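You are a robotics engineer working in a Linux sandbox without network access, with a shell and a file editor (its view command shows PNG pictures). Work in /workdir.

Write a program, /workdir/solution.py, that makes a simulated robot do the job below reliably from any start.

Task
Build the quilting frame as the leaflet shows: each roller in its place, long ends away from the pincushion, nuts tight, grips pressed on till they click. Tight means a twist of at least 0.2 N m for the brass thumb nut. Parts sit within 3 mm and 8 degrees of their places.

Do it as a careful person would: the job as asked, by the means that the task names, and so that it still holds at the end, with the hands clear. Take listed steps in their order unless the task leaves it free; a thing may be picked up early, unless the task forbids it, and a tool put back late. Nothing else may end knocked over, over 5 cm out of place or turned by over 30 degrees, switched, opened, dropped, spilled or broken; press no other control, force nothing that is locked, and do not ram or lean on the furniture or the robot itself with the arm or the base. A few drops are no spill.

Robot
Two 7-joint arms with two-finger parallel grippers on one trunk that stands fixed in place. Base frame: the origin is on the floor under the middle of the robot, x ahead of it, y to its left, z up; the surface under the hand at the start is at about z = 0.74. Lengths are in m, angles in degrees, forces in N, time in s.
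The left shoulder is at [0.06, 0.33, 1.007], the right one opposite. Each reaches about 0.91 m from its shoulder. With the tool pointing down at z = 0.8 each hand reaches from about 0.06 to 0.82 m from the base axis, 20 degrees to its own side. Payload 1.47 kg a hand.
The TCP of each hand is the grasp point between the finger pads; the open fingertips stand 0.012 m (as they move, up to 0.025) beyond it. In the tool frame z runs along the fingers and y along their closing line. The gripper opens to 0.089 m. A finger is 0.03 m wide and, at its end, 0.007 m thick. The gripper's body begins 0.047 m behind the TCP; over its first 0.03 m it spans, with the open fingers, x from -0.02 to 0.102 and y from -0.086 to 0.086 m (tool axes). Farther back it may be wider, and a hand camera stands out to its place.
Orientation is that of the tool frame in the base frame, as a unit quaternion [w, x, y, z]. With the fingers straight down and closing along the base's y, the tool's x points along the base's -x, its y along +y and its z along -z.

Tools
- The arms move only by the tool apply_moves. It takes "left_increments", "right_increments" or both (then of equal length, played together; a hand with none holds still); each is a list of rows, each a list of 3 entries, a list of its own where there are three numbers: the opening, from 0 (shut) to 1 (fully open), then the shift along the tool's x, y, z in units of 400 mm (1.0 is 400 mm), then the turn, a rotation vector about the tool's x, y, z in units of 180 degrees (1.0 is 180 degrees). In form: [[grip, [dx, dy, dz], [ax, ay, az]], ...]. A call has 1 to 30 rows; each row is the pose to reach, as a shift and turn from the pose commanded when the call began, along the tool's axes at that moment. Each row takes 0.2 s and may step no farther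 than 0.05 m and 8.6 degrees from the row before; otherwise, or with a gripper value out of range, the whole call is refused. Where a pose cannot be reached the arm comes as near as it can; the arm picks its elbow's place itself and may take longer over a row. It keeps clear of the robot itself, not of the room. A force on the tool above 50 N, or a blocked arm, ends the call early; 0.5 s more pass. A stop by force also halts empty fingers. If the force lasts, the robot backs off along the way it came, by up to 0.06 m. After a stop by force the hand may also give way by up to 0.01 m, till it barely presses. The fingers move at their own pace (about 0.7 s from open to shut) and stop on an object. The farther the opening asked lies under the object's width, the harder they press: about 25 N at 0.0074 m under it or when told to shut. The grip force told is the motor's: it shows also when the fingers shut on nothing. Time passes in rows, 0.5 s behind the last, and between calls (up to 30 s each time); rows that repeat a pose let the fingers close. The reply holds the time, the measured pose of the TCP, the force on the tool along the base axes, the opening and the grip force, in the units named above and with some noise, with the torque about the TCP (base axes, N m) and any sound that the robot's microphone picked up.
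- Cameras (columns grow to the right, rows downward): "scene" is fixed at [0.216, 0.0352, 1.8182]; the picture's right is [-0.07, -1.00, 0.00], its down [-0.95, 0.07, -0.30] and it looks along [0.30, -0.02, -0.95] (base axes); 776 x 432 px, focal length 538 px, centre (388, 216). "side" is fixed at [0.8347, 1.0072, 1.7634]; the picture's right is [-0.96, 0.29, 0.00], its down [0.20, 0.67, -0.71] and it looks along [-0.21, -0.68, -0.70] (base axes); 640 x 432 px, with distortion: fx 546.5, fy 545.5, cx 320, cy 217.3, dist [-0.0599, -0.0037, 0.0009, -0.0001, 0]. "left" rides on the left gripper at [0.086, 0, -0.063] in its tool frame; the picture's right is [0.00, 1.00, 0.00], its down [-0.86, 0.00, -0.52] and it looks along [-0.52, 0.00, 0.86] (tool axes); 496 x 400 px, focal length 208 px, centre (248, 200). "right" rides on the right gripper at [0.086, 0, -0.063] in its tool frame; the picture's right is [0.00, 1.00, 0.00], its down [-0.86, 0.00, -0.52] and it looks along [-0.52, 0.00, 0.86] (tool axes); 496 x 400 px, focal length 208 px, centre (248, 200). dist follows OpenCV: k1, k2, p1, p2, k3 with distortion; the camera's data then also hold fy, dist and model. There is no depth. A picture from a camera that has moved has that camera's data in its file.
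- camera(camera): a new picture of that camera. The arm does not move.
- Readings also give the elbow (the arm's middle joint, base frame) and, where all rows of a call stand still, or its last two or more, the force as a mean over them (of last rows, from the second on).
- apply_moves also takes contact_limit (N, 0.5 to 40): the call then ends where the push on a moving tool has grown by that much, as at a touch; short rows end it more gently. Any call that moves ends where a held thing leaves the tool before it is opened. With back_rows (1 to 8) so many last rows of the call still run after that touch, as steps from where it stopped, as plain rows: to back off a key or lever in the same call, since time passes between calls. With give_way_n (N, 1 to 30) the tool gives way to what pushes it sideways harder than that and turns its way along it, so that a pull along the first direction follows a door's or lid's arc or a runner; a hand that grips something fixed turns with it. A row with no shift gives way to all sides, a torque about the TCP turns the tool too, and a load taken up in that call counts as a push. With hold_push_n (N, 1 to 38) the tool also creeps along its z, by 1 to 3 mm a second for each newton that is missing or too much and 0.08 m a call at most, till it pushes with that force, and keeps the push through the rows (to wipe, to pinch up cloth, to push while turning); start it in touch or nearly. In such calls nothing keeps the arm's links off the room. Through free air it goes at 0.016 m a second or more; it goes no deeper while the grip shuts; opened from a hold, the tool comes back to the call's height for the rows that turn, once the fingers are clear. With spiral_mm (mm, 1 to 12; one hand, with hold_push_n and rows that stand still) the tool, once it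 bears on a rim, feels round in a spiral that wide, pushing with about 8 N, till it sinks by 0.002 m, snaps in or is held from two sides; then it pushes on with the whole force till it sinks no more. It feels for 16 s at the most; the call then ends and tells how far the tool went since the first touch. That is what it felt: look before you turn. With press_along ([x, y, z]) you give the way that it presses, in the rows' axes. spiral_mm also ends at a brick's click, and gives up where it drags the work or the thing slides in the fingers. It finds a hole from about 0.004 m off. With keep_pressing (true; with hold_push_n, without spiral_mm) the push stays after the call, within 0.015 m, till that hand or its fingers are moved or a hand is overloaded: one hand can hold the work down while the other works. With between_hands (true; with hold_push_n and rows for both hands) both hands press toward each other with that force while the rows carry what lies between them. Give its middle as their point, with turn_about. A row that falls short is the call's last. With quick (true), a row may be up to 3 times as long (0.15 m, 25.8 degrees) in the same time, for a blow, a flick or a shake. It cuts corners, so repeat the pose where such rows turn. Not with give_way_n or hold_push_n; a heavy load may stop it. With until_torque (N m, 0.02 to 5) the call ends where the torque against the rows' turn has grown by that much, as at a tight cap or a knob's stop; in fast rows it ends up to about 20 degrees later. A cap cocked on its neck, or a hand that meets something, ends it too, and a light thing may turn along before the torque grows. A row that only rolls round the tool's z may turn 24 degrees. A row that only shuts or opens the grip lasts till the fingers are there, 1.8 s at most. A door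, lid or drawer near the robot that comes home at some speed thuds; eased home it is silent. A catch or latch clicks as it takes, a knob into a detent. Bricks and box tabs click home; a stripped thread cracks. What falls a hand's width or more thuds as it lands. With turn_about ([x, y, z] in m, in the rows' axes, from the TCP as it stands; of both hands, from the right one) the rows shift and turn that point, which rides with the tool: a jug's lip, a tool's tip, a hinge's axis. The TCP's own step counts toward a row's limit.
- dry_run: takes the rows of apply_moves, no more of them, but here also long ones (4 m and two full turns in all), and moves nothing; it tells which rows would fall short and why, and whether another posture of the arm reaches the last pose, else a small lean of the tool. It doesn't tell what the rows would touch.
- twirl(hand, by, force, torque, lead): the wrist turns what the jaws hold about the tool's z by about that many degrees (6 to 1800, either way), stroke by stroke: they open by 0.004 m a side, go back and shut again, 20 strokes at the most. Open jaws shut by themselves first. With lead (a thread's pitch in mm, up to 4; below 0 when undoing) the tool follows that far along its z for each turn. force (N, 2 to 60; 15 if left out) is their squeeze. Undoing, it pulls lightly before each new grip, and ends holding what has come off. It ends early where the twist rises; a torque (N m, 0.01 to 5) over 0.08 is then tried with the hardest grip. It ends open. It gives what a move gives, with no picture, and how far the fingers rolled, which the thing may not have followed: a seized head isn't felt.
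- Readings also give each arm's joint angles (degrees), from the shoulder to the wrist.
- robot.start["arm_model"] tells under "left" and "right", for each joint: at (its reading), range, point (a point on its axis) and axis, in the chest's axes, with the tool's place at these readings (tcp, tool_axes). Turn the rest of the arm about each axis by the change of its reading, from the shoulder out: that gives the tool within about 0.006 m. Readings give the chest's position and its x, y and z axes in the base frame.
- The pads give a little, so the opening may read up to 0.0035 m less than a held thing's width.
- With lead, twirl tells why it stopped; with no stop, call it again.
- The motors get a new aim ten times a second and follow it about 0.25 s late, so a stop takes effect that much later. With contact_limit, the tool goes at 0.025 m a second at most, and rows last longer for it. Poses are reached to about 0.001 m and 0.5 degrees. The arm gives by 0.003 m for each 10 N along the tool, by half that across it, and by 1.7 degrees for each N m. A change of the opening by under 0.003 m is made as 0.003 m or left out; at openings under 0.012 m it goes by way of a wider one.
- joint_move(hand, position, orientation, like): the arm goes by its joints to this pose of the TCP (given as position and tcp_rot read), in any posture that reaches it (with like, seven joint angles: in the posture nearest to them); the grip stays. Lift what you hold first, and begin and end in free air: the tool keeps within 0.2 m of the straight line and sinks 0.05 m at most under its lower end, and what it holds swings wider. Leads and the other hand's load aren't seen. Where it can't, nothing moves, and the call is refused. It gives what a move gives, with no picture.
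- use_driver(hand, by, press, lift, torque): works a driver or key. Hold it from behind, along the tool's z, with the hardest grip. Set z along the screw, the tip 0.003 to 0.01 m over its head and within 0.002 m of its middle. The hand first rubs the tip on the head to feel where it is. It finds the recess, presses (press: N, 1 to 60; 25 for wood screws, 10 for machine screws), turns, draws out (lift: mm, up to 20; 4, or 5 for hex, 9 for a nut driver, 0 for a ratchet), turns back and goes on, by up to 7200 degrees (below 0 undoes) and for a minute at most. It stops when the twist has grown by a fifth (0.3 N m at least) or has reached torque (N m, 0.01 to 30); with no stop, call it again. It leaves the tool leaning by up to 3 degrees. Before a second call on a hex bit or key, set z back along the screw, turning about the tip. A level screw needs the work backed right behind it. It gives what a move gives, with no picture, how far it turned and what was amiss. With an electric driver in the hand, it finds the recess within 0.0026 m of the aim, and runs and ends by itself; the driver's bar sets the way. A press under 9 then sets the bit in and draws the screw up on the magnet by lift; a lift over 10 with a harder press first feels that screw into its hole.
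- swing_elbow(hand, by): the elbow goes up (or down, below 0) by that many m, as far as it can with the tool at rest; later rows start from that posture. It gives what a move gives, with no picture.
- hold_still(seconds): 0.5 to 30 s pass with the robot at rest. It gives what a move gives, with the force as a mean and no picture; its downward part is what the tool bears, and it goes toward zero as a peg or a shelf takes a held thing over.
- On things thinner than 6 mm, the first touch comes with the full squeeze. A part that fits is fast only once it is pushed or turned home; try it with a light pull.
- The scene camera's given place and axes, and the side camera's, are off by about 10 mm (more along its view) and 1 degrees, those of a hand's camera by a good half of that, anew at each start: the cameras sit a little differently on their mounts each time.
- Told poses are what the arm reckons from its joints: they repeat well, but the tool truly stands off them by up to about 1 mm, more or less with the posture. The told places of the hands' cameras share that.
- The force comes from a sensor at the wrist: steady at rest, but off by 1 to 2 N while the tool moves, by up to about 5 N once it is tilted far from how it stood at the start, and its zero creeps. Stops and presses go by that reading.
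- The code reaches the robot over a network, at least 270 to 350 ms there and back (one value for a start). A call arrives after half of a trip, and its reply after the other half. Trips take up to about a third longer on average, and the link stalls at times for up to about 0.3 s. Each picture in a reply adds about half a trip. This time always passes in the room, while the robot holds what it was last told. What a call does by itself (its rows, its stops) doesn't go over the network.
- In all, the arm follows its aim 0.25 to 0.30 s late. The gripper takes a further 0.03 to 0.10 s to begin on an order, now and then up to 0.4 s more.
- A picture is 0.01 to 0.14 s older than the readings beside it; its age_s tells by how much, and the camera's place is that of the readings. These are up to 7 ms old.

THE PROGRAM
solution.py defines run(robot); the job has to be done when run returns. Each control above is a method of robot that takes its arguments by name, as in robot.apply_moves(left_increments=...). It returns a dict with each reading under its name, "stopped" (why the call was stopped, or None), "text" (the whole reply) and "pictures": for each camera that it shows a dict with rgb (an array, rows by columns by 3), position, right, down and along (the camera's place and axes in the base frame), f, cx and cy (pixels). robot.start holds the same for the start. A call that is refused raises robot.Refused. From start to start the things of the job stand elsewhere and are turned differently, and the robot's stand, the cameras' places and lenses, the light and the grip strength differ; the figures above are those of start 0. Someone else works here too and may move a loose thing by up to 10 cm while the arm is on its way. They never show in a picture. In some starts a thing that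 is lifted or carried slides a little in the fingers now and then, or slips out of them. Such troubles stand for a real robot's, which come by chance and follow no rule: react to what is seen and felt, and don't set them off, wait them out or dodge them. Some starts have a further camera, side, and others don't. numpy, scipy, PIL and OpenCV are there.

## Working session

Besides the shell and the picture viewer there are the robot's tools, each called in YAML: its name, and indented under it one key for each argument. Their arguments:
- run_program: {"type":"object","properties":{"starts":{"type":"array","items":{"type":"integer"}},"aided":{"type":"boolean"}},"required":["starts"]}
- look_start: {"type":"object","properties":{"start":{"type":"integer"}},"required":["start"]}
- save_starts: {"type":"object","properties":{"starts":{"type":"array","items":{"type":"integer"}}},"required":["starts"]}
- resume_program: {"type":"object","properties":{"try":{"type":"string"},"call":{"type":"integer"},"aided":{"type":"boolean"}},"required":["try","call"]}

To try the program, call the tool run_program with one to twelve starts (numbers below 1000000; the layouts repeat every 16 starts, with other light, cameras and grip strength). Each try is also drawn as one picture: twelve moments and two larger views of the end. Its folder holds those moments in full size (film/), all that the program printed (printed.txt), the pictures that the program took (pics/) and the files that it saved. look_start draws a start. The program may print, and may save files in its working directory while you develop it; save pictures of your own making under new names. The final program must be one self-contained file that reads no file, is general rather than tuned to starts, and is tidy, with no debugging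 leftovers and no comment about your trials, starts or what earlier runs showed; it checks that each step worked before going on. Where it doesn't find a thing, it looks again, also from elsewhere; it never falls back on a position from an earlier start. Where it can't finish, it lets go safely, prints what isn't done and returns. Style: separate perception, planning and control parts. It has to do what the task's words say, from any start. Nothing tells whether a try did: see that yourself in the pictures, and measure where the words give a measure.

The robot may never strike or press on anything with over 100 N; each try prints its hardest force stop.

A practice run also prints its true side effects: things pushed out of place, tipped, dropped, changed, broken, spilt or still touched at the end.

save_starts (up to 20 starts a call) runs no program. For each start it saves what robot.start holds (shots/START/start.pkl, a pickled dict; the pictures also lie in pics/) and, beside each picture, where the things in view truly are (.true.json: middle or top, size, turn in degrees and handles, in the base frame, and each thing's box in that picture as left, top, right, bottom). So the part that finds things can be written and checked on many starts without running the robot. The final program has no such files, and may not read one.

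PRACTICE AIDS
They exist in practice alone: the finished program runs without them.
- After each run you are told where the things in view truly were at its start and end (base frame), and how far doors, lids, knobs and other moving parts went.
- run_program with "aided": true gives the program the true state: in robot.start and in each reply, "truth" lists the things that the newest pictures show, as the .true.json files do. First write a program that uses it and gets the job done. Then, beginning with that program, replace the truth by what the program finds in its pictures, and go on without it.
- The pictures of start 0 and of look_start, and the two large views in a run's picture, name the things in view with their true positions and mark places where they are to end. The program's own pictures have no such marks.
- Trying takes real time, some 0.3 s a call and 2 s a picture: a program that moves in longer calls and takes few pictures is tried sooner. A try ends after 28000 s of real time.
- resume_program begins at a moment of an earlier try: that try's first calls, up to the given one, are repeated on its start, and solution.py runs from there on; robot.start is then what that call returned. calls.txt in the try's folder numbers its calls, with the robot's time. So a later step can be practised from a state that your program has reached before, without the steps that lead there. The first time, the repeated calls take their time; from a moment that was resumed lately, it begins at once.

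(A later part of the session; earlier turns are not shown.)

```bash
cd /workdir; ls; wc -l src/*.py dev/*.py; cat dev/mk.sh; cat src/1_geometry.py
```

```text
__pycache__
dev
pics
runs
shots
solution.py
src
start0
   257 src/1_geometry.py
   188 src/2_models.py
   184 src/3_perception.py
   354 src/4_detection.py
    94 src/5_kinematics.py
   372 src/6_planning.py
   108 src/7_arm.py
   436 src/8_job.py
    43 dev/ba.py
    42 dev/base0.py
    26 dev/det.py
     8 dev/exp1.py
    82 dev/exp_lib.py
    52 dev/fing.py
    15 dev/geo.py
    32 dev/kin0.py
    18 dev/lib.py
    78 dev/meas.py
    10 dev/mont.py
    33 dev/plan.py
    33 dev/proxy.py
    42 dev/t1.py
  2507 total
#!/bin/bash
cd /workdir; cat src/[1-9]*.py "$@" > solution.py; python -m py_compile solution.py
"""Builds the quilting frame: legs, cheeks, rollers, top bars, nuts, grips and pincushion.

The file has five parts: geometry, the models of the parts and the hand, perception (pictures to
poses), planning (poses to grasps and arm postures) and control (moves and the steps of the job).
Lengths are in metres, angles in degrees, and poses are 4 x 4 matrices in the robot's base frame.
"""
import contextlib
import functools
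import itertools
from dataclasses import dataclass, field, replace

import cv2
import numpy as np
from scipy import ndimage
from scipy.spatial.transform import Rotation

cv2.setNumThreads(1)

# ======================================================================================
# Geometry
# ======================================================================================

X, Y, Z = np.eye(3)
ORIGIN = np.zeros(3)


def unit(v):
    v = np.asarray(v, float)
    return v / np.maximum(np.linalg.norm(v, axis=-1, keepdims=True), 1e-12)


def norm(v):
    return float(np.linalg.norm(v))


def turn(axis, degrees):
    """The rotation matrix of a turn about an axis."""
    return cv2.Rodrigues(unit(axis) * np.radians(degrees))[0]


def turn_vector(rotation):
    return Rotation.from_matrix(rotation).as_rotvec(degrees=True)


def angle_between(a, b):
    return float(np.degrees(np.arccos(np.clip(unit(a) @ unit(b), -1, 1))))


def shortest_turn(a, b):
    """The smallest rotation that takes the direction a to b."""
    axis = np.cross(a, b)
    if norm(axis) < 1e-9:
        axis = np.cross(a, X if abs(unit(a)[0]) < 0.9 else Y)
    return turn(axis, angle_between(a, b))


def heading(v):
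    return float(np.degrees(np.arctan2(v[1], v[0])))


def wrap(degrees):
    return (degrees + 180) % 360 - 180


def make_pose(position=(0, 0, 0), rotation=np.eye(3)):
    pose = np.eye(4)
    pose[:3, :3], pose[:3, 3] = rotation, position
    return pose


def inverse(pose):
    return make_pose(-pose[:3, :3].T @ pose[:3, 3], pose[:3, :3].T)


def carry(pose, points):
    """Points given in the frame of a pose, expressed in that pose's parent frame."""
    return np.asarray(points, float) @ pose[:3, :3].T + pose[:3, 3]


def shifted(pose, shift):
    return make_pose(pose[:3, 3] + shift, pose[:3, :3])


def turned(pose, rotation, about):
    return make_pose(about + rotation @ (pose[:3, 3] - about), rotation @ pose[:3, :3])


def between(a, b, share):
    """The pose at a share of the straight way from a to b."""
    twist = turn_vector(b[:3, :3] @ a[:3, :3].T)
    return make_pose(a[:3, 3] + share * (b[:3, 3] - a[:3, 3]), turn(twist, share * norm(twist)) @ a[:3, :3])


def gap(a, b):
    """The distance and the angle between two poses."""
    return norm(a[:3, 3] - b[:3, 3]), norm(turn_vector(a[:3, :3].T @ b[:3, :3]))


def nearest_on_way(poses, point):
    """The pose on the straight pieces between poses that lies nearest to a point."""
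    found = []
    for a, b in zip(poses, poses[1:]):
        piece = b[:3, 3] - a[:3, 3]
        found.append(between(a, b, np.clip((point - a[:3, 3]) @ piece / max(piece @ piece, 1e-12), 0, 1)))
    return min(found, key=lambda pose: norm(pose[:3, 3] - point))


class Solid:
    """A box, or a cylinder along one of the axes, between two corners."""

    def __init__(self, low, high, axis=None):
        self.centre = (np.array(low, float) + high) / 2
        self.half = np.abs(np.array(high, float) - low) / 2
        self.axis = axis
        self.across = [i for i in range(3) if i != axis]

    def hides(self, eye, points, skin=0.0004):
        """Whether the solid, less a thin skin, stands between the eye and each point."""
        o, d, half = eye - self.centre, points - eye + 1e-12, self.half - skin
        slabs = np.sort([(-half - o) / d, (half - o) / d], axis=0)
        near, far = slabs[0].max(-1), slabs[1].min(-1)
        if self.axis is not None:
            o, d = o[self.across], d[:, self.across]
            a, b = (d * d).sum(-1), d @ o
            root = np.sqrt(np.maximum(b * b - a * (o @ o - half[self.across[0]] ** 2), 0))
            near, far = np.maximum(near, (-b - root) / a), np.minimum(far, (-b + root) / a)
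        return (near < far) & (near < 1) & (far > 0)

    def corners(self):
        """Points whose convex hull is the solid."""
        if self.axis is None:
            return self.centre + self.half * np.array(list(itertools.product((-1, 1), repeat=3)))
        ring = circle_directions(self.axis, 20)
        return self.centre + self.half * np.r_[ring + np.eye(3)[self.axis], ring - np.eye(3)[self.axis]]

    def skin(self, spacing):
        """Points spread over the surface."""
        grid = [np.linspace(-1, 1, max(2, int(np.ceil(2 * h / spacing)) + 1)) for h in self.half]
        p = np.stack(np.meshgrid(*grid), -1).reshape(-1, 3)
        p = p[np.abs(p).max(1) == 1]
        if self.axis is not None:
            p[:, self.across] /= np.maximum(1, np.linalg.norm(p[:, self.across], axis=1, keepdims=True))
        return self.centre + self.half * p


def circle_directions(axis, count):
    a = np.linspace(0, 2 * np.pi, count, endpoint=False)
    return np.roll(np.c_[np.zeros(count), np.cos(a), np.sin(a)], axis, 1)


class Shape:
    """Solids, with the edges that show in a picture: points, tangents and the two faces that meet."""

    def __init__(self, spacing=0.002):
        self.spacing = spacing
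        self.solids, self.flanks, self.balls = [], [], []
        self.edges = np.zeros((0, 4, 3))

    def _add(self, *columns):
        self.edges = np.r_[self.edges, np.stack(np.broadcast_arrays(*columns), 1)]

    def _along(self, a, b, spacing=None):
        count = max(1, round(norm(np.subtract(b, a)) / (spacing or self.spacing)))
        return a + np.subtract(b, a) * (np.arange(count)[:, None] + 0.5) / count

    def line(self, a, b, face, other_face):
        self._add(self._along(np.array(a, float), b), unit(np.subtract(b, a)), face, other_face)
        return self

    def circle(self, centre, radius, face, hole=False):
        """The rim of a round face, or of a hole in a face."""
        out = circle_directions(int(np.argmax(np.abs(face))), max(16, round(2 * np.pi * radius / self.spacing)))
        self._add(centre + radius * out, np.cross(face, out), face, face if hole else out)
        return self

    def rod(self, centre, axis, start, end, radius, rims=(True, True), spacing=None):
        """A cylinder along a coordinate axis, from start to end on that axis."""
        along = np.eye(3)[axis]
        a, b = centre + along * start, centre + along * end
        self.solids.append(Solid(a - radius * (1 - along), b + radius * (1 - along), axis))
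        self.flanks.append((self._along(a, b, spacing), along, radius))
        for point, face, shown in zip((a, b), (-along, along), rims):
            if shown:
                self.circle(point, radius, face)
        return self

    def ball(self, centre, radius, half_height):
        """A ball that is flattened along z; a stack of discs within it stands for its bulk."""
        self.balls.append((centre, np.array([radius, radius, half_height])))
        for angle in np.radians([15, 35, 55, 75]):
            half = 0.98 * self.balls[-1][1] * (np.cos(angle), np.cos(angle), np.sin(angle))
            self.solids.append(Solid(centre - half, centre + half, 2))
        return self

    def prism(self, profile, half_width):
        """The edges of an anticlockwise (x, z) polygon that is drawn out along y."""
        corners = [np.array([x, 0, z]) for x, z in profile]
        sides = list(zip(corners, corners[1:] + corners[:1]))
        faces = [unit(np.cross(Y, b - a)) for a, b in sides]
        for k, (a, b) in enumerate(sides):
            self.line(a - half_width * Y, a + half_width * Y, faces[k], faces[k - 1])
            for side in (Y, -Y):
                self.line(a + half_width * side, b + half_width * side, faces[k], side)
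        return self

    def block(self, half_length, half_width, height):
        self.solids.append(Solid((-half_length, -half_width, 0), (half_length, half_width, height)))
        profile = [(-half_length, 0), (half_length, 0), (half_length, height), (-half_length, height)]
        return self.prism(profile, half_width)

    def include(self, other, pose):
        """Adds another shape, at a pose that keeps its axes along the axes of this one."""
        rotation = np.round(pose[:3, :3])
        self.edges = np.r_[self.edges, other.edges @ rotation.T + np.outer((1, 0, 0, 0), pose[:3, 3])]
        self.flanks += [(carry(pose, spine), rotation @ along, radius) for spine, along, radius in other.flanks]
        self.balls += [(carry(pose, centre), np.abs(rotation @ radii)) for centre, radii in other.balls]
        for solid in other.solids:
            axis = None if solid.axis is None else int(np.argmax(np.abs(rotation[:, solid.axis])))
            self.solids.append(Solid(carry(pose, solid.centre - solid.half), carry(pose, solid.centre + solid.half), axis))
        return self

    def outline(self, eye):
        """The points and tangents of the edges that can be seen from an eye in the shape's frame."""
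        points, tangents, face, other_face = self.edges.transpose(1, 0, 2)
        sight = unit(eye - points)
        facing = np.maximum((sight * face).sum(1), (sight * other_face).sum(1)) > 0.03
        points, tangents = [points[facing]], [tangents[facing]]
        for spine, along, radius in self.flanks:
            toward = eye - spine[0] - along * ((eye - spine[0]) @ along)
            c = radius / max(norm(toward), 1e-9)
            if c < 0.7:
                for side in (1, -1):
                    out = c * unit(toward) + side * np.sqrt(1 - c * c) * np.cross(along, unit(toward))
                    points.append(spine + radius * out)
                    tangents.append(np.tile(side * along, (len(spine), 1)))
        for centre, radii in self.balls:
            toward = (eye - centre) / radii
            out, c = circle_directions(2, 64) @ shortest_turn(Z, toward).T, 1 / max(norm(toward), 1)
            points.append(centre + radii * (c * unit(toward) + np.sqrt(1 - c * c) * out))
            tangents.append(unit(radii * np.cross(toward, out)))
        points, tangents = np.concatenate(points), np.concatenate(tangents)
        seen = ~self.hides(eye, points)
        return points[seen], tangents[seen]

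    def hides(self, eye, points, skin=0.0004):
        hidden = np.zeros(len(points), bool)
        for solid in self.solids:
            hidden |= solid.hides(eye, points, skin)
        return hidden

    def corners(self):
        return np.concatenate([solid.corners for solid in self.solids])

    def middle(self):
        corners = self.corners()
        return (corners.min(0) + corners.max(0)) / 2
```

```bash
cd /workdir; cat src/2_models.py; cat src/3_perception.py
```

```text
# ======================================================================================
# Models of the hand and of the parts
# ======================================================================================

FULL_OPENING = 0.0888
TOLD_MOUNT = make_pose((0.086, 0, -0.063), turn(Y, -31.12) @ turn(Z, 90))
# Straight stretches of the outline of one open finger, in mm in the tool frame.
FINGER_LINES = (((-12.46, 43.54, -23), (-12.46, 43.54, 6)), ((-9, 43.86, 10.06), (10.5, 43.86, 10.06)),
                ((16.07, 47, 9.66), (16.07, 50.3, 9.66)), ((17.27, 50.14, 8.5), (17.27, 50.14, -3.5)),
                ((10.11, 56.46, -8), (10.11, 56.46, -24)))


def tip_length(opening):
    """How far the fingertips stand beyond the TCP: they swing on parallel links."""
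    return np.sqrt(0.055 ** 2 - (opening / 2 - 0.009) ** 2) - 0.031


def finger_solids(opening):
    """Pads, fingers and links of both sides, in the tool frame."""
    y, z = opening / 2, tip_length(opening)
    one_side = (((-0.016, y, z - 0.017), (0.016, y + 0.007, z)),
                ((-0.016, y, z - 0.040), (0.016, y + 0.012, z - 0.017)),
                ((-0.019, y + 0.001, z - 0.055), (0.019, y + 0.027, z - 0.038)),
                ((-0.020, max(0.012, y - 0.02), -0.085), (0.020, max(0.062, y + 0.042), z - 0.055)))
    return [Solid(np.multiply(low, (1, s, 1)), np.multiply(high, (1, s, 1))) for low, high in one_side for s in (1, -1)]


HOUSING = Solid((-0.039, -0.062, -0.150), (0.039, 0.062, -0.080))
PALM_SOLIDS = (HOUSING, Solid((-0.020, -0.045, -0.085), (0.020, 0.045, -0.047)),
               Solid((-0.046, -0.046, -0.250), (0.046, 0.046, -0.150), 2),
               Solid((0.066, -0.020, -0.090), (0.106, 0.020, -0.045)),
               Solid((0.035, -0.010, -0.150), (0.095, 0.010, -0.090)))

TABLE, MAT = 0.740, 0.746  # heights of the two surfaces that loose parts lie on
BOARD, LEG, CHEEK, BAR, NUT, GRIP = 0.020, 0.040, 0.034, 0.012, 0.015, 0.0204  # heights of the parts
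STUD_TOP = 0.122
# The base's frame: its origin is under the board's middle, and x points away from the ring.
STUD_X, STUD_Y = (-0.080, 0.140), 0.0782
RING_X = -0.130
NOTCH_PITCH, NOTCH = 0.046, 0.012
AXLE_Z = BOARD + LEG + CHEEK - NOTCH + 0.005
SHORT_END, LONG_END = 0.1225, 0.1365  # from the middle of a roller's body
ROLLER_X, GRIP_SOCKET, RACK_LIFT = 0.030, 0.0115, 0.008
MAT_HALF = np.array([0.163, 0.418])
BOARD_HALF = np.array([0.160, 0.095])


def base_shape():
    shape = Shape(0.003).block(*BOARD_HALF, BOARD - 0.002)
    # The board's lower edges merge with its shadow.
    shape.edges = shape.edges[shape.edges[:, 0, 2] > 0.001]
    for x, y in itertools.product(STUD_X, (STUD_Y, -STUD_Y)):
        shape.rod(np.array([x, y, 0]), 2, BOARD, STUD_TOP, 0.0028, (False, False))
    return shape.circle(np.array([RING_X, 0, BOARD + 0.0023]), 0.0252, Z)


def cheek_shape():
    ends = [0.0925] + [x + d for x in (NOTCH_PITCH, 0, -NOTCH_PITCH) for d in (NOTCH / 2, -NOTCH / 2)] + [-0.0925]
    teeth = list(zip(ends[::2], ends[1::2]))
    top = [p for a, b in teeth for p in ((a, CHEEK - NOTCH), (a, CHEEK), (b, CHEEK), (b, CHEEK - NOTCH))]
    shape = Shape().prism([(-0.0925, 0), (0.0925, 0)] + top[1:-1], 0.010)
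    shape.solids = [Solid((-0.0925, -0.010, 0), (0.0925, 0.010, CHEEK - NOTCH))]
    shape.solids += [Solid((a, -0.010, 0), (b, 0.010, CHEEK)) for a, b in teeth]
    return bored(shape, (STUD_Y, -STUD_Y), CHEEK, 0.0035)


def bored(shape, places, height, radius):
    for x in places:
        shape.circle(x * X + height * Z, radius, Z, hole=True).circle(x * X, radius, -Z, hole=True)
    return shape


def roller_shape():
    shape = Shape(0.003).rod(ORIGIN, 0, -0.089, 0.089, 0.013)
    shape.rod(ORIGIN, 0, -0.0987, -0.089, 0.012, (True, False)).rod(ORIGIN, 0, 0.089, 0.0987, 0.012, (False, True))
    return shape.rod(ORIGIN, 0, -SHORT_END, -0.0987, 0.005, (True, False)).rod(ORIGIN, 0, 0.0987, LONG_END, 0.005, (False, True))


def nut_shape():
    shape = Shape(0.0012).rod(ORIGIN, 2, 0.005, NUT, 0.0125).rod(ORIGIN, 2, 0, 0.005, 0.008, (True, False))
    return bored(shape, [0], NUT, 0.0034)


def grip_shape():
    return Shape(0.0015).rod(ORIGIN, 2, 0, 0.0172, 0.0156).rod(ORIGIN, 2, 0.0172, GRIP, 0.0134, (False, True))


def rack_shape():
    shape = Shape()
    shape.solids = [Solid((x - 0.008, -0.090, -0.021), (x + 0.008, 0.090, 0)) for x in (-0.060, 0.060)]
    return shape


@dataclass(frozen=True, eq=False)
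class Rest:
    """A way for a part to lie."""
    rotation: np.ndarray
    period: float = 360  # the turn about the vertical after which it looks the same; 0 for any turn
    handicap: float = 0.0  # by how much it has to fit a picture better than the usual way
    on_rack: bool = False
    at_step: bool = False  # only where the ground has a step
    mark: Shape = None  # an edge that has to show


@dataclass(frozen=True, eq=False)
class Kind:
    """A kind of part. Its z axis is up as it stands, and the jaws close on it along its y axis."""
    name: str
    count: int
    shape: Shape
    colour: str
    width: float
    bite: float  # the height of the point between the pads
    depth: float  # how far the fingertips should pass that point
    rests: tuple
    long: bool = False  # long along x; the others are round about z
    coloured: slice = field(default_factory=lambda: slice(None))  # which solids have the colour

    def middle(self):
        corners = np.concatenate([solid.corners for solid in self.shape.solids[self.coloured]])
        return (corners.min(0) + corners.max(0)) / 2


STANDING, FLAT = Rest(np.eye(3), 0), Rest(np.eye(3), 180)
SOCKET = Shape(0.001).circle(ORIGIN, 0.005, -Z, hole=True)
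BASE, RACK = base_shape(), rack_shape()
RING = Solid((RING_X - 0.026, -0.026, BOARD), (RING_X + 0.026, 0.026, BOARD + 0.005), 2)
LEGS = Kind("leg", 4, bored(Shape(0.0012).rod(ORIGIN, 2, 0, LEG, 0.0108), [0], LEG, 0.0036), "walnut",
            0.0216, 0.029, 0.008, (STANDING, Rest(turn(Y, 90), 180, 0.03)))
CHEEKS = Kind("cheek", 2, cheek_shape(), "beech", 0.020, 0.018, 0.009,
              (FLAT, Rest(turn(X, 90), 360, 0.04), Rest(turn(X, 180), 180, 0.10)), long=True)
ROLLERS = tuple(Kind(f"{colour} roller", 1, roller_shape(), colour, 0.026, 0.0, 0.007,
                     (Rest(np.eye(3), on_rack=True), Rest(np.eye(3), 360, 0.04)), long=True, coloured=slice(1))
                for colour in ("blue", "white", "green"))
BARS = Kind("bar", 2, bored(Shape().block(0.0925, 0.010, BAR), (STUD_Y, -STUD_Y), BAR, 0.0035), "walnut",
            0.020, 0.008, 0.005, (FLAT, Rest(turn(X, 90), 180, 0.05)), long=True)
NUTS = Kind("nut", 4, nut_shape(), "brass", 0.0256, 0.010, 0.007,
            (STANDING, Rest(turn(Y, 90), 360, 0.04), Rest(turn(Y, 180), 0, 0.04), Rest(turn(Y, 44), 360, 0.04),
             Rest(turn(Y, 22), 360, 0.06, at_step=True)))
GRIPS = Kind("grip", 3, grip_shape(), "black", 0.0316, 0.013, 0.006,
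             (STANDING, Rest(turn(Y, 90), 360, 0.08), Rest(turn(Y, 180), 0, -0.08, mark=SOCKET)))
PINCUSHION = Kind("pincushion", 1, Shape(0.0015).rod(ORIGIN, 2, 0, 0.0187, 0.020).ball(0.024 * Z, 0.019, 0.014), "red",
                  0.040, 0.014, 0.006, (STANDING, Rest(turn(Y, 90), 360, 0.08)), coloured=slice(1, None))
KINDS = ROLLERS + (CHEEKS, BARS, PINCUSHION, LEGS, NUTS, GRIPS)


@dataclass(frozen=True, eq=False)
class Seat:
    """The place of a part on the frame. The part goes on against its own z axis."""
    kind: Kind
    pose: np.ndarray  # in the base's frame
    entry: float  # how far short of its place the part first meets the frame
    drop: float  # how far short of its place it may be let go
    landmark: Shape  # what to aim by, in the base's frame


def studs_shape(places, above):
    shape = Shape(0.001)
    for x, y in places:
        if above < 0.095:
            shape.rod(np.array([x, y, 0]), 2, above, 0.099, 0.0025, (False, False), 0.003)
        shape.rod(np.array([x, y, 0]), 2, max(above, 0.101), STUD_TOP - 0.001, 0.003, (False, True))
    return shape


def leaflet_steps():
    """The seats of the parts, step by step as the leaflet shows them."""
    studs = list(itertools.product(STUD_X, (STUD_Y, -STUD_Y)))
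    cheek_z, bar_z, nut_z = np.cumsum([BOARD + LEG, CHEEK, BAR])

    def on_stud(kind, z, drop):
        return [Seat(kind, make_pose((x, y, z)), STUD_TOP - z, drop, studs_shape([(x, y)], max(z, 0.07))) for x, y in studs]

    def on_two_studs(kind, z, drop):
        return [Seat(kind, make_pose((x, 0, z), turn(Z, 90)), STUD_TOP - z, drop, studs_shape([(x, STUD_Y), (x, -STUD_Y)], max(z, 0.07)))
                for x in STUD_X]

    cheeks = on_two_studs(CHEEKS, cheek_z, 0.003)
    notches = Shape().include(CHEEKS.shape, cheeks[0].pose).include(CHEEKS.shape, cheeks[1].pose)
    rollers = [Seat(kind, make_pose((ROLLER_X, y, AXLE_Z)), 0.019, 0.003, notches) for kind, y in zip(ROLLERS, (NOTCH_PITCH, 0, -NOTCH_PITCH))]
    grips = [Seat(GRIPS, roller.pose @ make_pose((LONG_END - GRIP_SOCKET, 0, 0), turn(Y, 90)), GRIP_SOCKET, 0.0,
                  Shape(0.0008).rod(roller.pose[:3, 3], 0, 0.121, LONG_END, 0.005, (False, True))) for roller in rollers]
    ring = Shape(0.002).circle(np.array([RING_X, 0, BOARD + 0.0023]), 0.0252, Z)
    pincushion = Seat(PINCUSHION, make_pose((RING_X, 0, BOARD)), 0.005, 0.002, ring)
    return [on_stud(LEGS, BOARD, 0.016), cheeks, rollers, on_two_studs(BARS, bar_z, 0.007), on_stud(NUTS, nut_z, 0.007), grips, [pincushion]]


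# ======================================================================================
# Perception
# ======================================================================================

class View:
    """A picture of a hand camera, with the true place of that camera on its hand."""

    def __init__(self, picture, mount, opening, side=None):
        axes = np.c_[picture["right"], picture["down"], picture["along"]]
        told = make_pose(picture["position"], Rotation.from_matrix(axes).as_matrix())
        self.tool = told @ inverse(TOLD_MOUNT)
        self.focal = picture["f"]
        self.centre = np.array([picture["cx"], picture["cy"]]) - 0.5
        self.rgb = np.asarray(picture["rgb"], np.float32)
        self.smooth = cv2.GaussianBlur(self.rgb, (0, 0), 0.6)
        self.opening, self.side = opening, side
        self.pose = self.tool @ mount
        self.eye = self.pose[:3, 3]
        self.fingers = self.silhouette(finger_solids(opening) + [HOUSING], self.tool)

    def in_camera(self, points):
        return (points - self.eye) @ self.pose[:3, :3]

    def project(self, points):
        p = self.in_camera(points)
        return self.centre + self.focal * p[..., :2] / np.maximum(p[..., 2:], 0.005)

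    def rays(self, pixels):
        p = (np.asarray(pixels, float) - self.centre) / self.focal
        return np.concatenate([p, np.ones_like(p[..., :1])], -1) @ self.pose[:3, :3].T

    def on_level(self, pixels, z):
        """Where the rays of pixels meet the level plane at a height."""
        rays = self.rays(pixels)
        return self.eye + rays * (z - self.eye[2]) / np.minimum(rays[..., 2:], -0.05)

    def on_mat_level(self):
        """For every pixel the point that it shows if that lies as high as the mat."""
        return self.on_level(np.moveaxis(np.mgrid[:self.rgb.shape[0], :self.rgb.shape[1]][::-1], 0, -1), MAT)

    def inside(self, pixels, border=2):
        return np.all((pixels > border) & (pixels < np.array(self.rgb.shape[1::-1]) - 1 - border), -1)

    def silhouette(self, solids, pose):
        mask = np.zeros(self.rgb.shape[:2], np.uint8)
        for solid in solids:
            pixels = np.clip(self.project(carry(pose, solid.corners)), -3000, 3000)
            cv2.fillConvexPoly(mask, cv2.convexHull(np.round(pixels * 8).astype(np.int32)), 1, shift=3)
        return mask.astype(bool)

    def clear_of_hand(self, points, skin=-0.0008):
        """Whether each point lies in the picture and is not hidden by the fingers."""
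        to_tool = inverse(self.tool)
        eye, local = carry(to_tool, self.eye), carry(to_tool, points)
        clear = self.inside(self.project(points), 3) & (self.in_camera(points)[:, 2] > 0.02)
        for solid in finger_solids(self.opening) + [HOUSING]:
            clear &= ~solid.hides(eye, local, skin)
        return clear

    def normals(self, points, tangents):
        """The pixels of edge points and the directions across the edges there."""
        pixels = self.project(points)
        along = unit(self.project(points + 1e-4 * tangents) - pixels)
        return pixels, np.stack([-along[..., 1], along[..., 0]], -1)

    def find_edges(self, pixels, normals, reach):
        """For each pixel the offset along its normal to the best edge, and that edge's contrast."""
        steps = np.arange(-reach - 1.5, reach + 1.6, 0.5)
        profile = 0
        for aside in (-0.8, 0, 0.8):
            at = (pixels + aside * normals[:, ::-1] * (1, -1))[:, None] + normals[:, None] * steps[:, None]
            at = at.astype(np.float32)
            profile = profile + cv2.remap(self.smooth, at[..., 0], at[..., 1], cv2.INTER_CUBIC, borderMode=cv2.BORDER_REPLICATE) / 3
        contrast = np.linalg.norm(profile[:, 4:] - profile[:, :-4], axis=2) / np.sqrt(3)
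        before, here, after, steps = contrast[:, :-2], contrast[:, 1:-1], contrast[:, 2:], steps[3:-3]
        merit = ((here >= before) & (here > after)) * np.sqrt(here) * np.exp(-0.5 * (steps / reach) ** 2)
        rows, best = np.arange(len(pixels)), merit.argmax(1)
        a, b, c = before[rows, best], here[rows, best], after[rows, best]
        offsets = steps[best] + 0.25 * np.clip((c - a) / np.maximum(2 * b - a - c, 1e-6), -1, 1)
        return offsets, np.where(merit[rows, best] > 0, b, 0)


MIN_CONTRAST = 5.0


def edge_rows(view, points, pixels, normals, about):
    """How each edge point moves across its edge in the picture when its body shifts and turns."""
    depth = view.in_camera(points)[:, 2:]
    slope = (view.focal * normals @ view.pose[:3, :2].T - ((pixels - view.centre) * normals).sum(1, keepdims=True) * view.pose[:3, 2]) / depth
    return np.c_[slope, np.cross(points - about, slope)]


def robust_step(rows, offsets, weights, information, pull, scale):
    """The shift and turn that best explain the edges' offsets, with a prior and outliers set aside."""
    step = np.zeros(6)
    for softness in (3 * scale, 1.5 * scale, scale, scale):
        w = weights / (1 + ((offsets - rows @ step) / softness) ** 2) ** 2
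        normal = (rows.T * w) @ rows + information
        step = np.linalg.solve(normal, (rows.T * w) @ offsets + information @ pull)
    return step


def apply_step(pose, step, about):
    return shifted(turned(pose, cv2.Rodrigues(step[3:])[0], about), step[:3])


def visible_edges(view, shape, pose, others=()):
    points, tangents = shape.outline(carry(inverse(pose), view.eye))
    points, tangents = carry(pose, points), tangents @ pose[:3, :3].T
    seen = view.clear_of_hand(points)
    for other, other_pose in others:
        to_other = inverse(other_pose)
        seen &= ~other.hides(carry(to_other, view.eye), carry(to_other, points), -0.0005)
    return points[seen], tangents[seen]


@dataclass
class Fit:
    pose: np.ndarray
    support: float  # the share of the visible outline that lies on edges in the pictures
    count: int  # how many outline points were visible


def fit_shape(views, shape, pose, spread, reaches=(6, 3, 2, 1.5), axes=np.eye(3), others=(), prior=None):
    """Moves a shape till its outline lies on the pictures' edges.

    spread tells how far off the prior pose may be, along the given axes (m) and about them (degrees).
    others are (shape, pose) pairs that may hide it.
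    """
    prior = pose if prior is None else prior
    middle = shape.middle()
    frame = np.kron(np.eye(2), axes)
    information = frame @ np.diag(np.r_[spread[:3], np.radians(spread[3:])] ** -2.0) @ frame.T
    support, count = 0.0, 0
    for reach in reaches:
        about, found = carry(pose, middle), []
        for view in views:
            points, tangents = visible_edges(view, shape, pose, others)
            if len(points):
                pixels, normals = view.normals(points, tangents)
                found.append((edge_rows(view, points, pixels, normals, about), *view.find_edges(pixels, normals, reach)))
        if not found:
            return Fit(pose, 0.0, 0)
        rows, offsets, contrast = (np.concatenate(column) for column in zip(*found))
        pull = np.r_[carry(prior, middle) - about, np.radians(turn_vector(prior[:3, :3] @ pose[:3, :3].T))]
        weights = (contrast > MIN_CONTRAST) * np.minimum(contrast / 20, 1)
        step = robust_step(rows, offsets, weights, information, pull, max(0.7, reach / 2.5))
        pose = apply_step(pose, step, about)
        on_edge = (np.abs(offsets - rows @ step) < 0.9) * np.clip(contrast / MIN_CONTRAST - 0.8, 0, 1)
        support, count = float(on_edge.mean()), len(rows)
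    return Fit(pose, support, count)


def calibrate_mount(pictures):
    """Finds how a camera sits on its hand from the outline of the open fingers in a few pictures."""
    brightest = np.max([np.asarray(p["rgb"]) for p in pictures], axis=0)
    mean = np.mean([np.asarray(p["rgb"], np.float32) for p in pictures], axis=0)
    view = View(dict(pictures[0], rgb=mean), TOLD_MOUNT, FULL_OPENING)
    view.pose, view.eye = TOLD_MOUNT, TOLD_MOUNT[:3, 3]
    lines = [(np.multiply(a, (1e-3, s * 1e-3, 1e-3)), np.multiply(b, (1e-3, s * 1e-3, 1e-3)))[::s] for a, b in FINGER_LINES for s in (1, -1)]
    spread = [np.linspace(a, b, max(3, int(norm(b - a) / 0.0008))) for a, b in lines]
    points = np.concatenate(spread)
    tangents = np.concatenate([np.tile(unit(p[-1] - p[0]), (len(p), 1)) for p in spread])

    dark = cv2.GaussianBlur((brightest.max(2) < 75).astype(np.float32), (0, 0), 1.5)
    shifts = np.array(list(itertools.product(np.arange(-0.020, 0.0201, 0.002), repeat=3)))
    pixels, normals = view.normals(points[::4] + shifts[:, None], tangents[::4])
    sides = [cv2.remap(dark, *np.float32(pixels + 3 * s * normals).transpose(2, 0, 1), cv2.INTER_LINEAR) for s in (1, -1)]
    hand = make_pose(shifts[(sides[0] - sides[1]).mean(1).argmax()])

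    information = np.diag(np.r_[[0.01] * 3, np.radians([1.0] * 3)] ** -2.0)
    for reach in (6, 5, 4, 3, 2, 2):
        moved = carry(hand, points)
        pixels, normals = view.normals(moved, tangents @ hand[:3, :3].T)
        offsets, contrast = view.find_edges(pixels, normals, reach)
        rows = edge_rows(view, moved, pixels, normals, view.eye)
        pull = np.r_[view.eye - carry(hand, view.eye), -np.radians(turn_vector(hand[:3, :3]))]
        weights = 10 * view.inside(pixels) * np.clip(contrast / 20 - 0.5, 0, 1)
        step = robust_step(rows, offsets, weights, information, pull, reach / 4)
        hand = apply_step(hand, step, view.eye)
    return inverse(hand) @ TOLD_MOUNT
```

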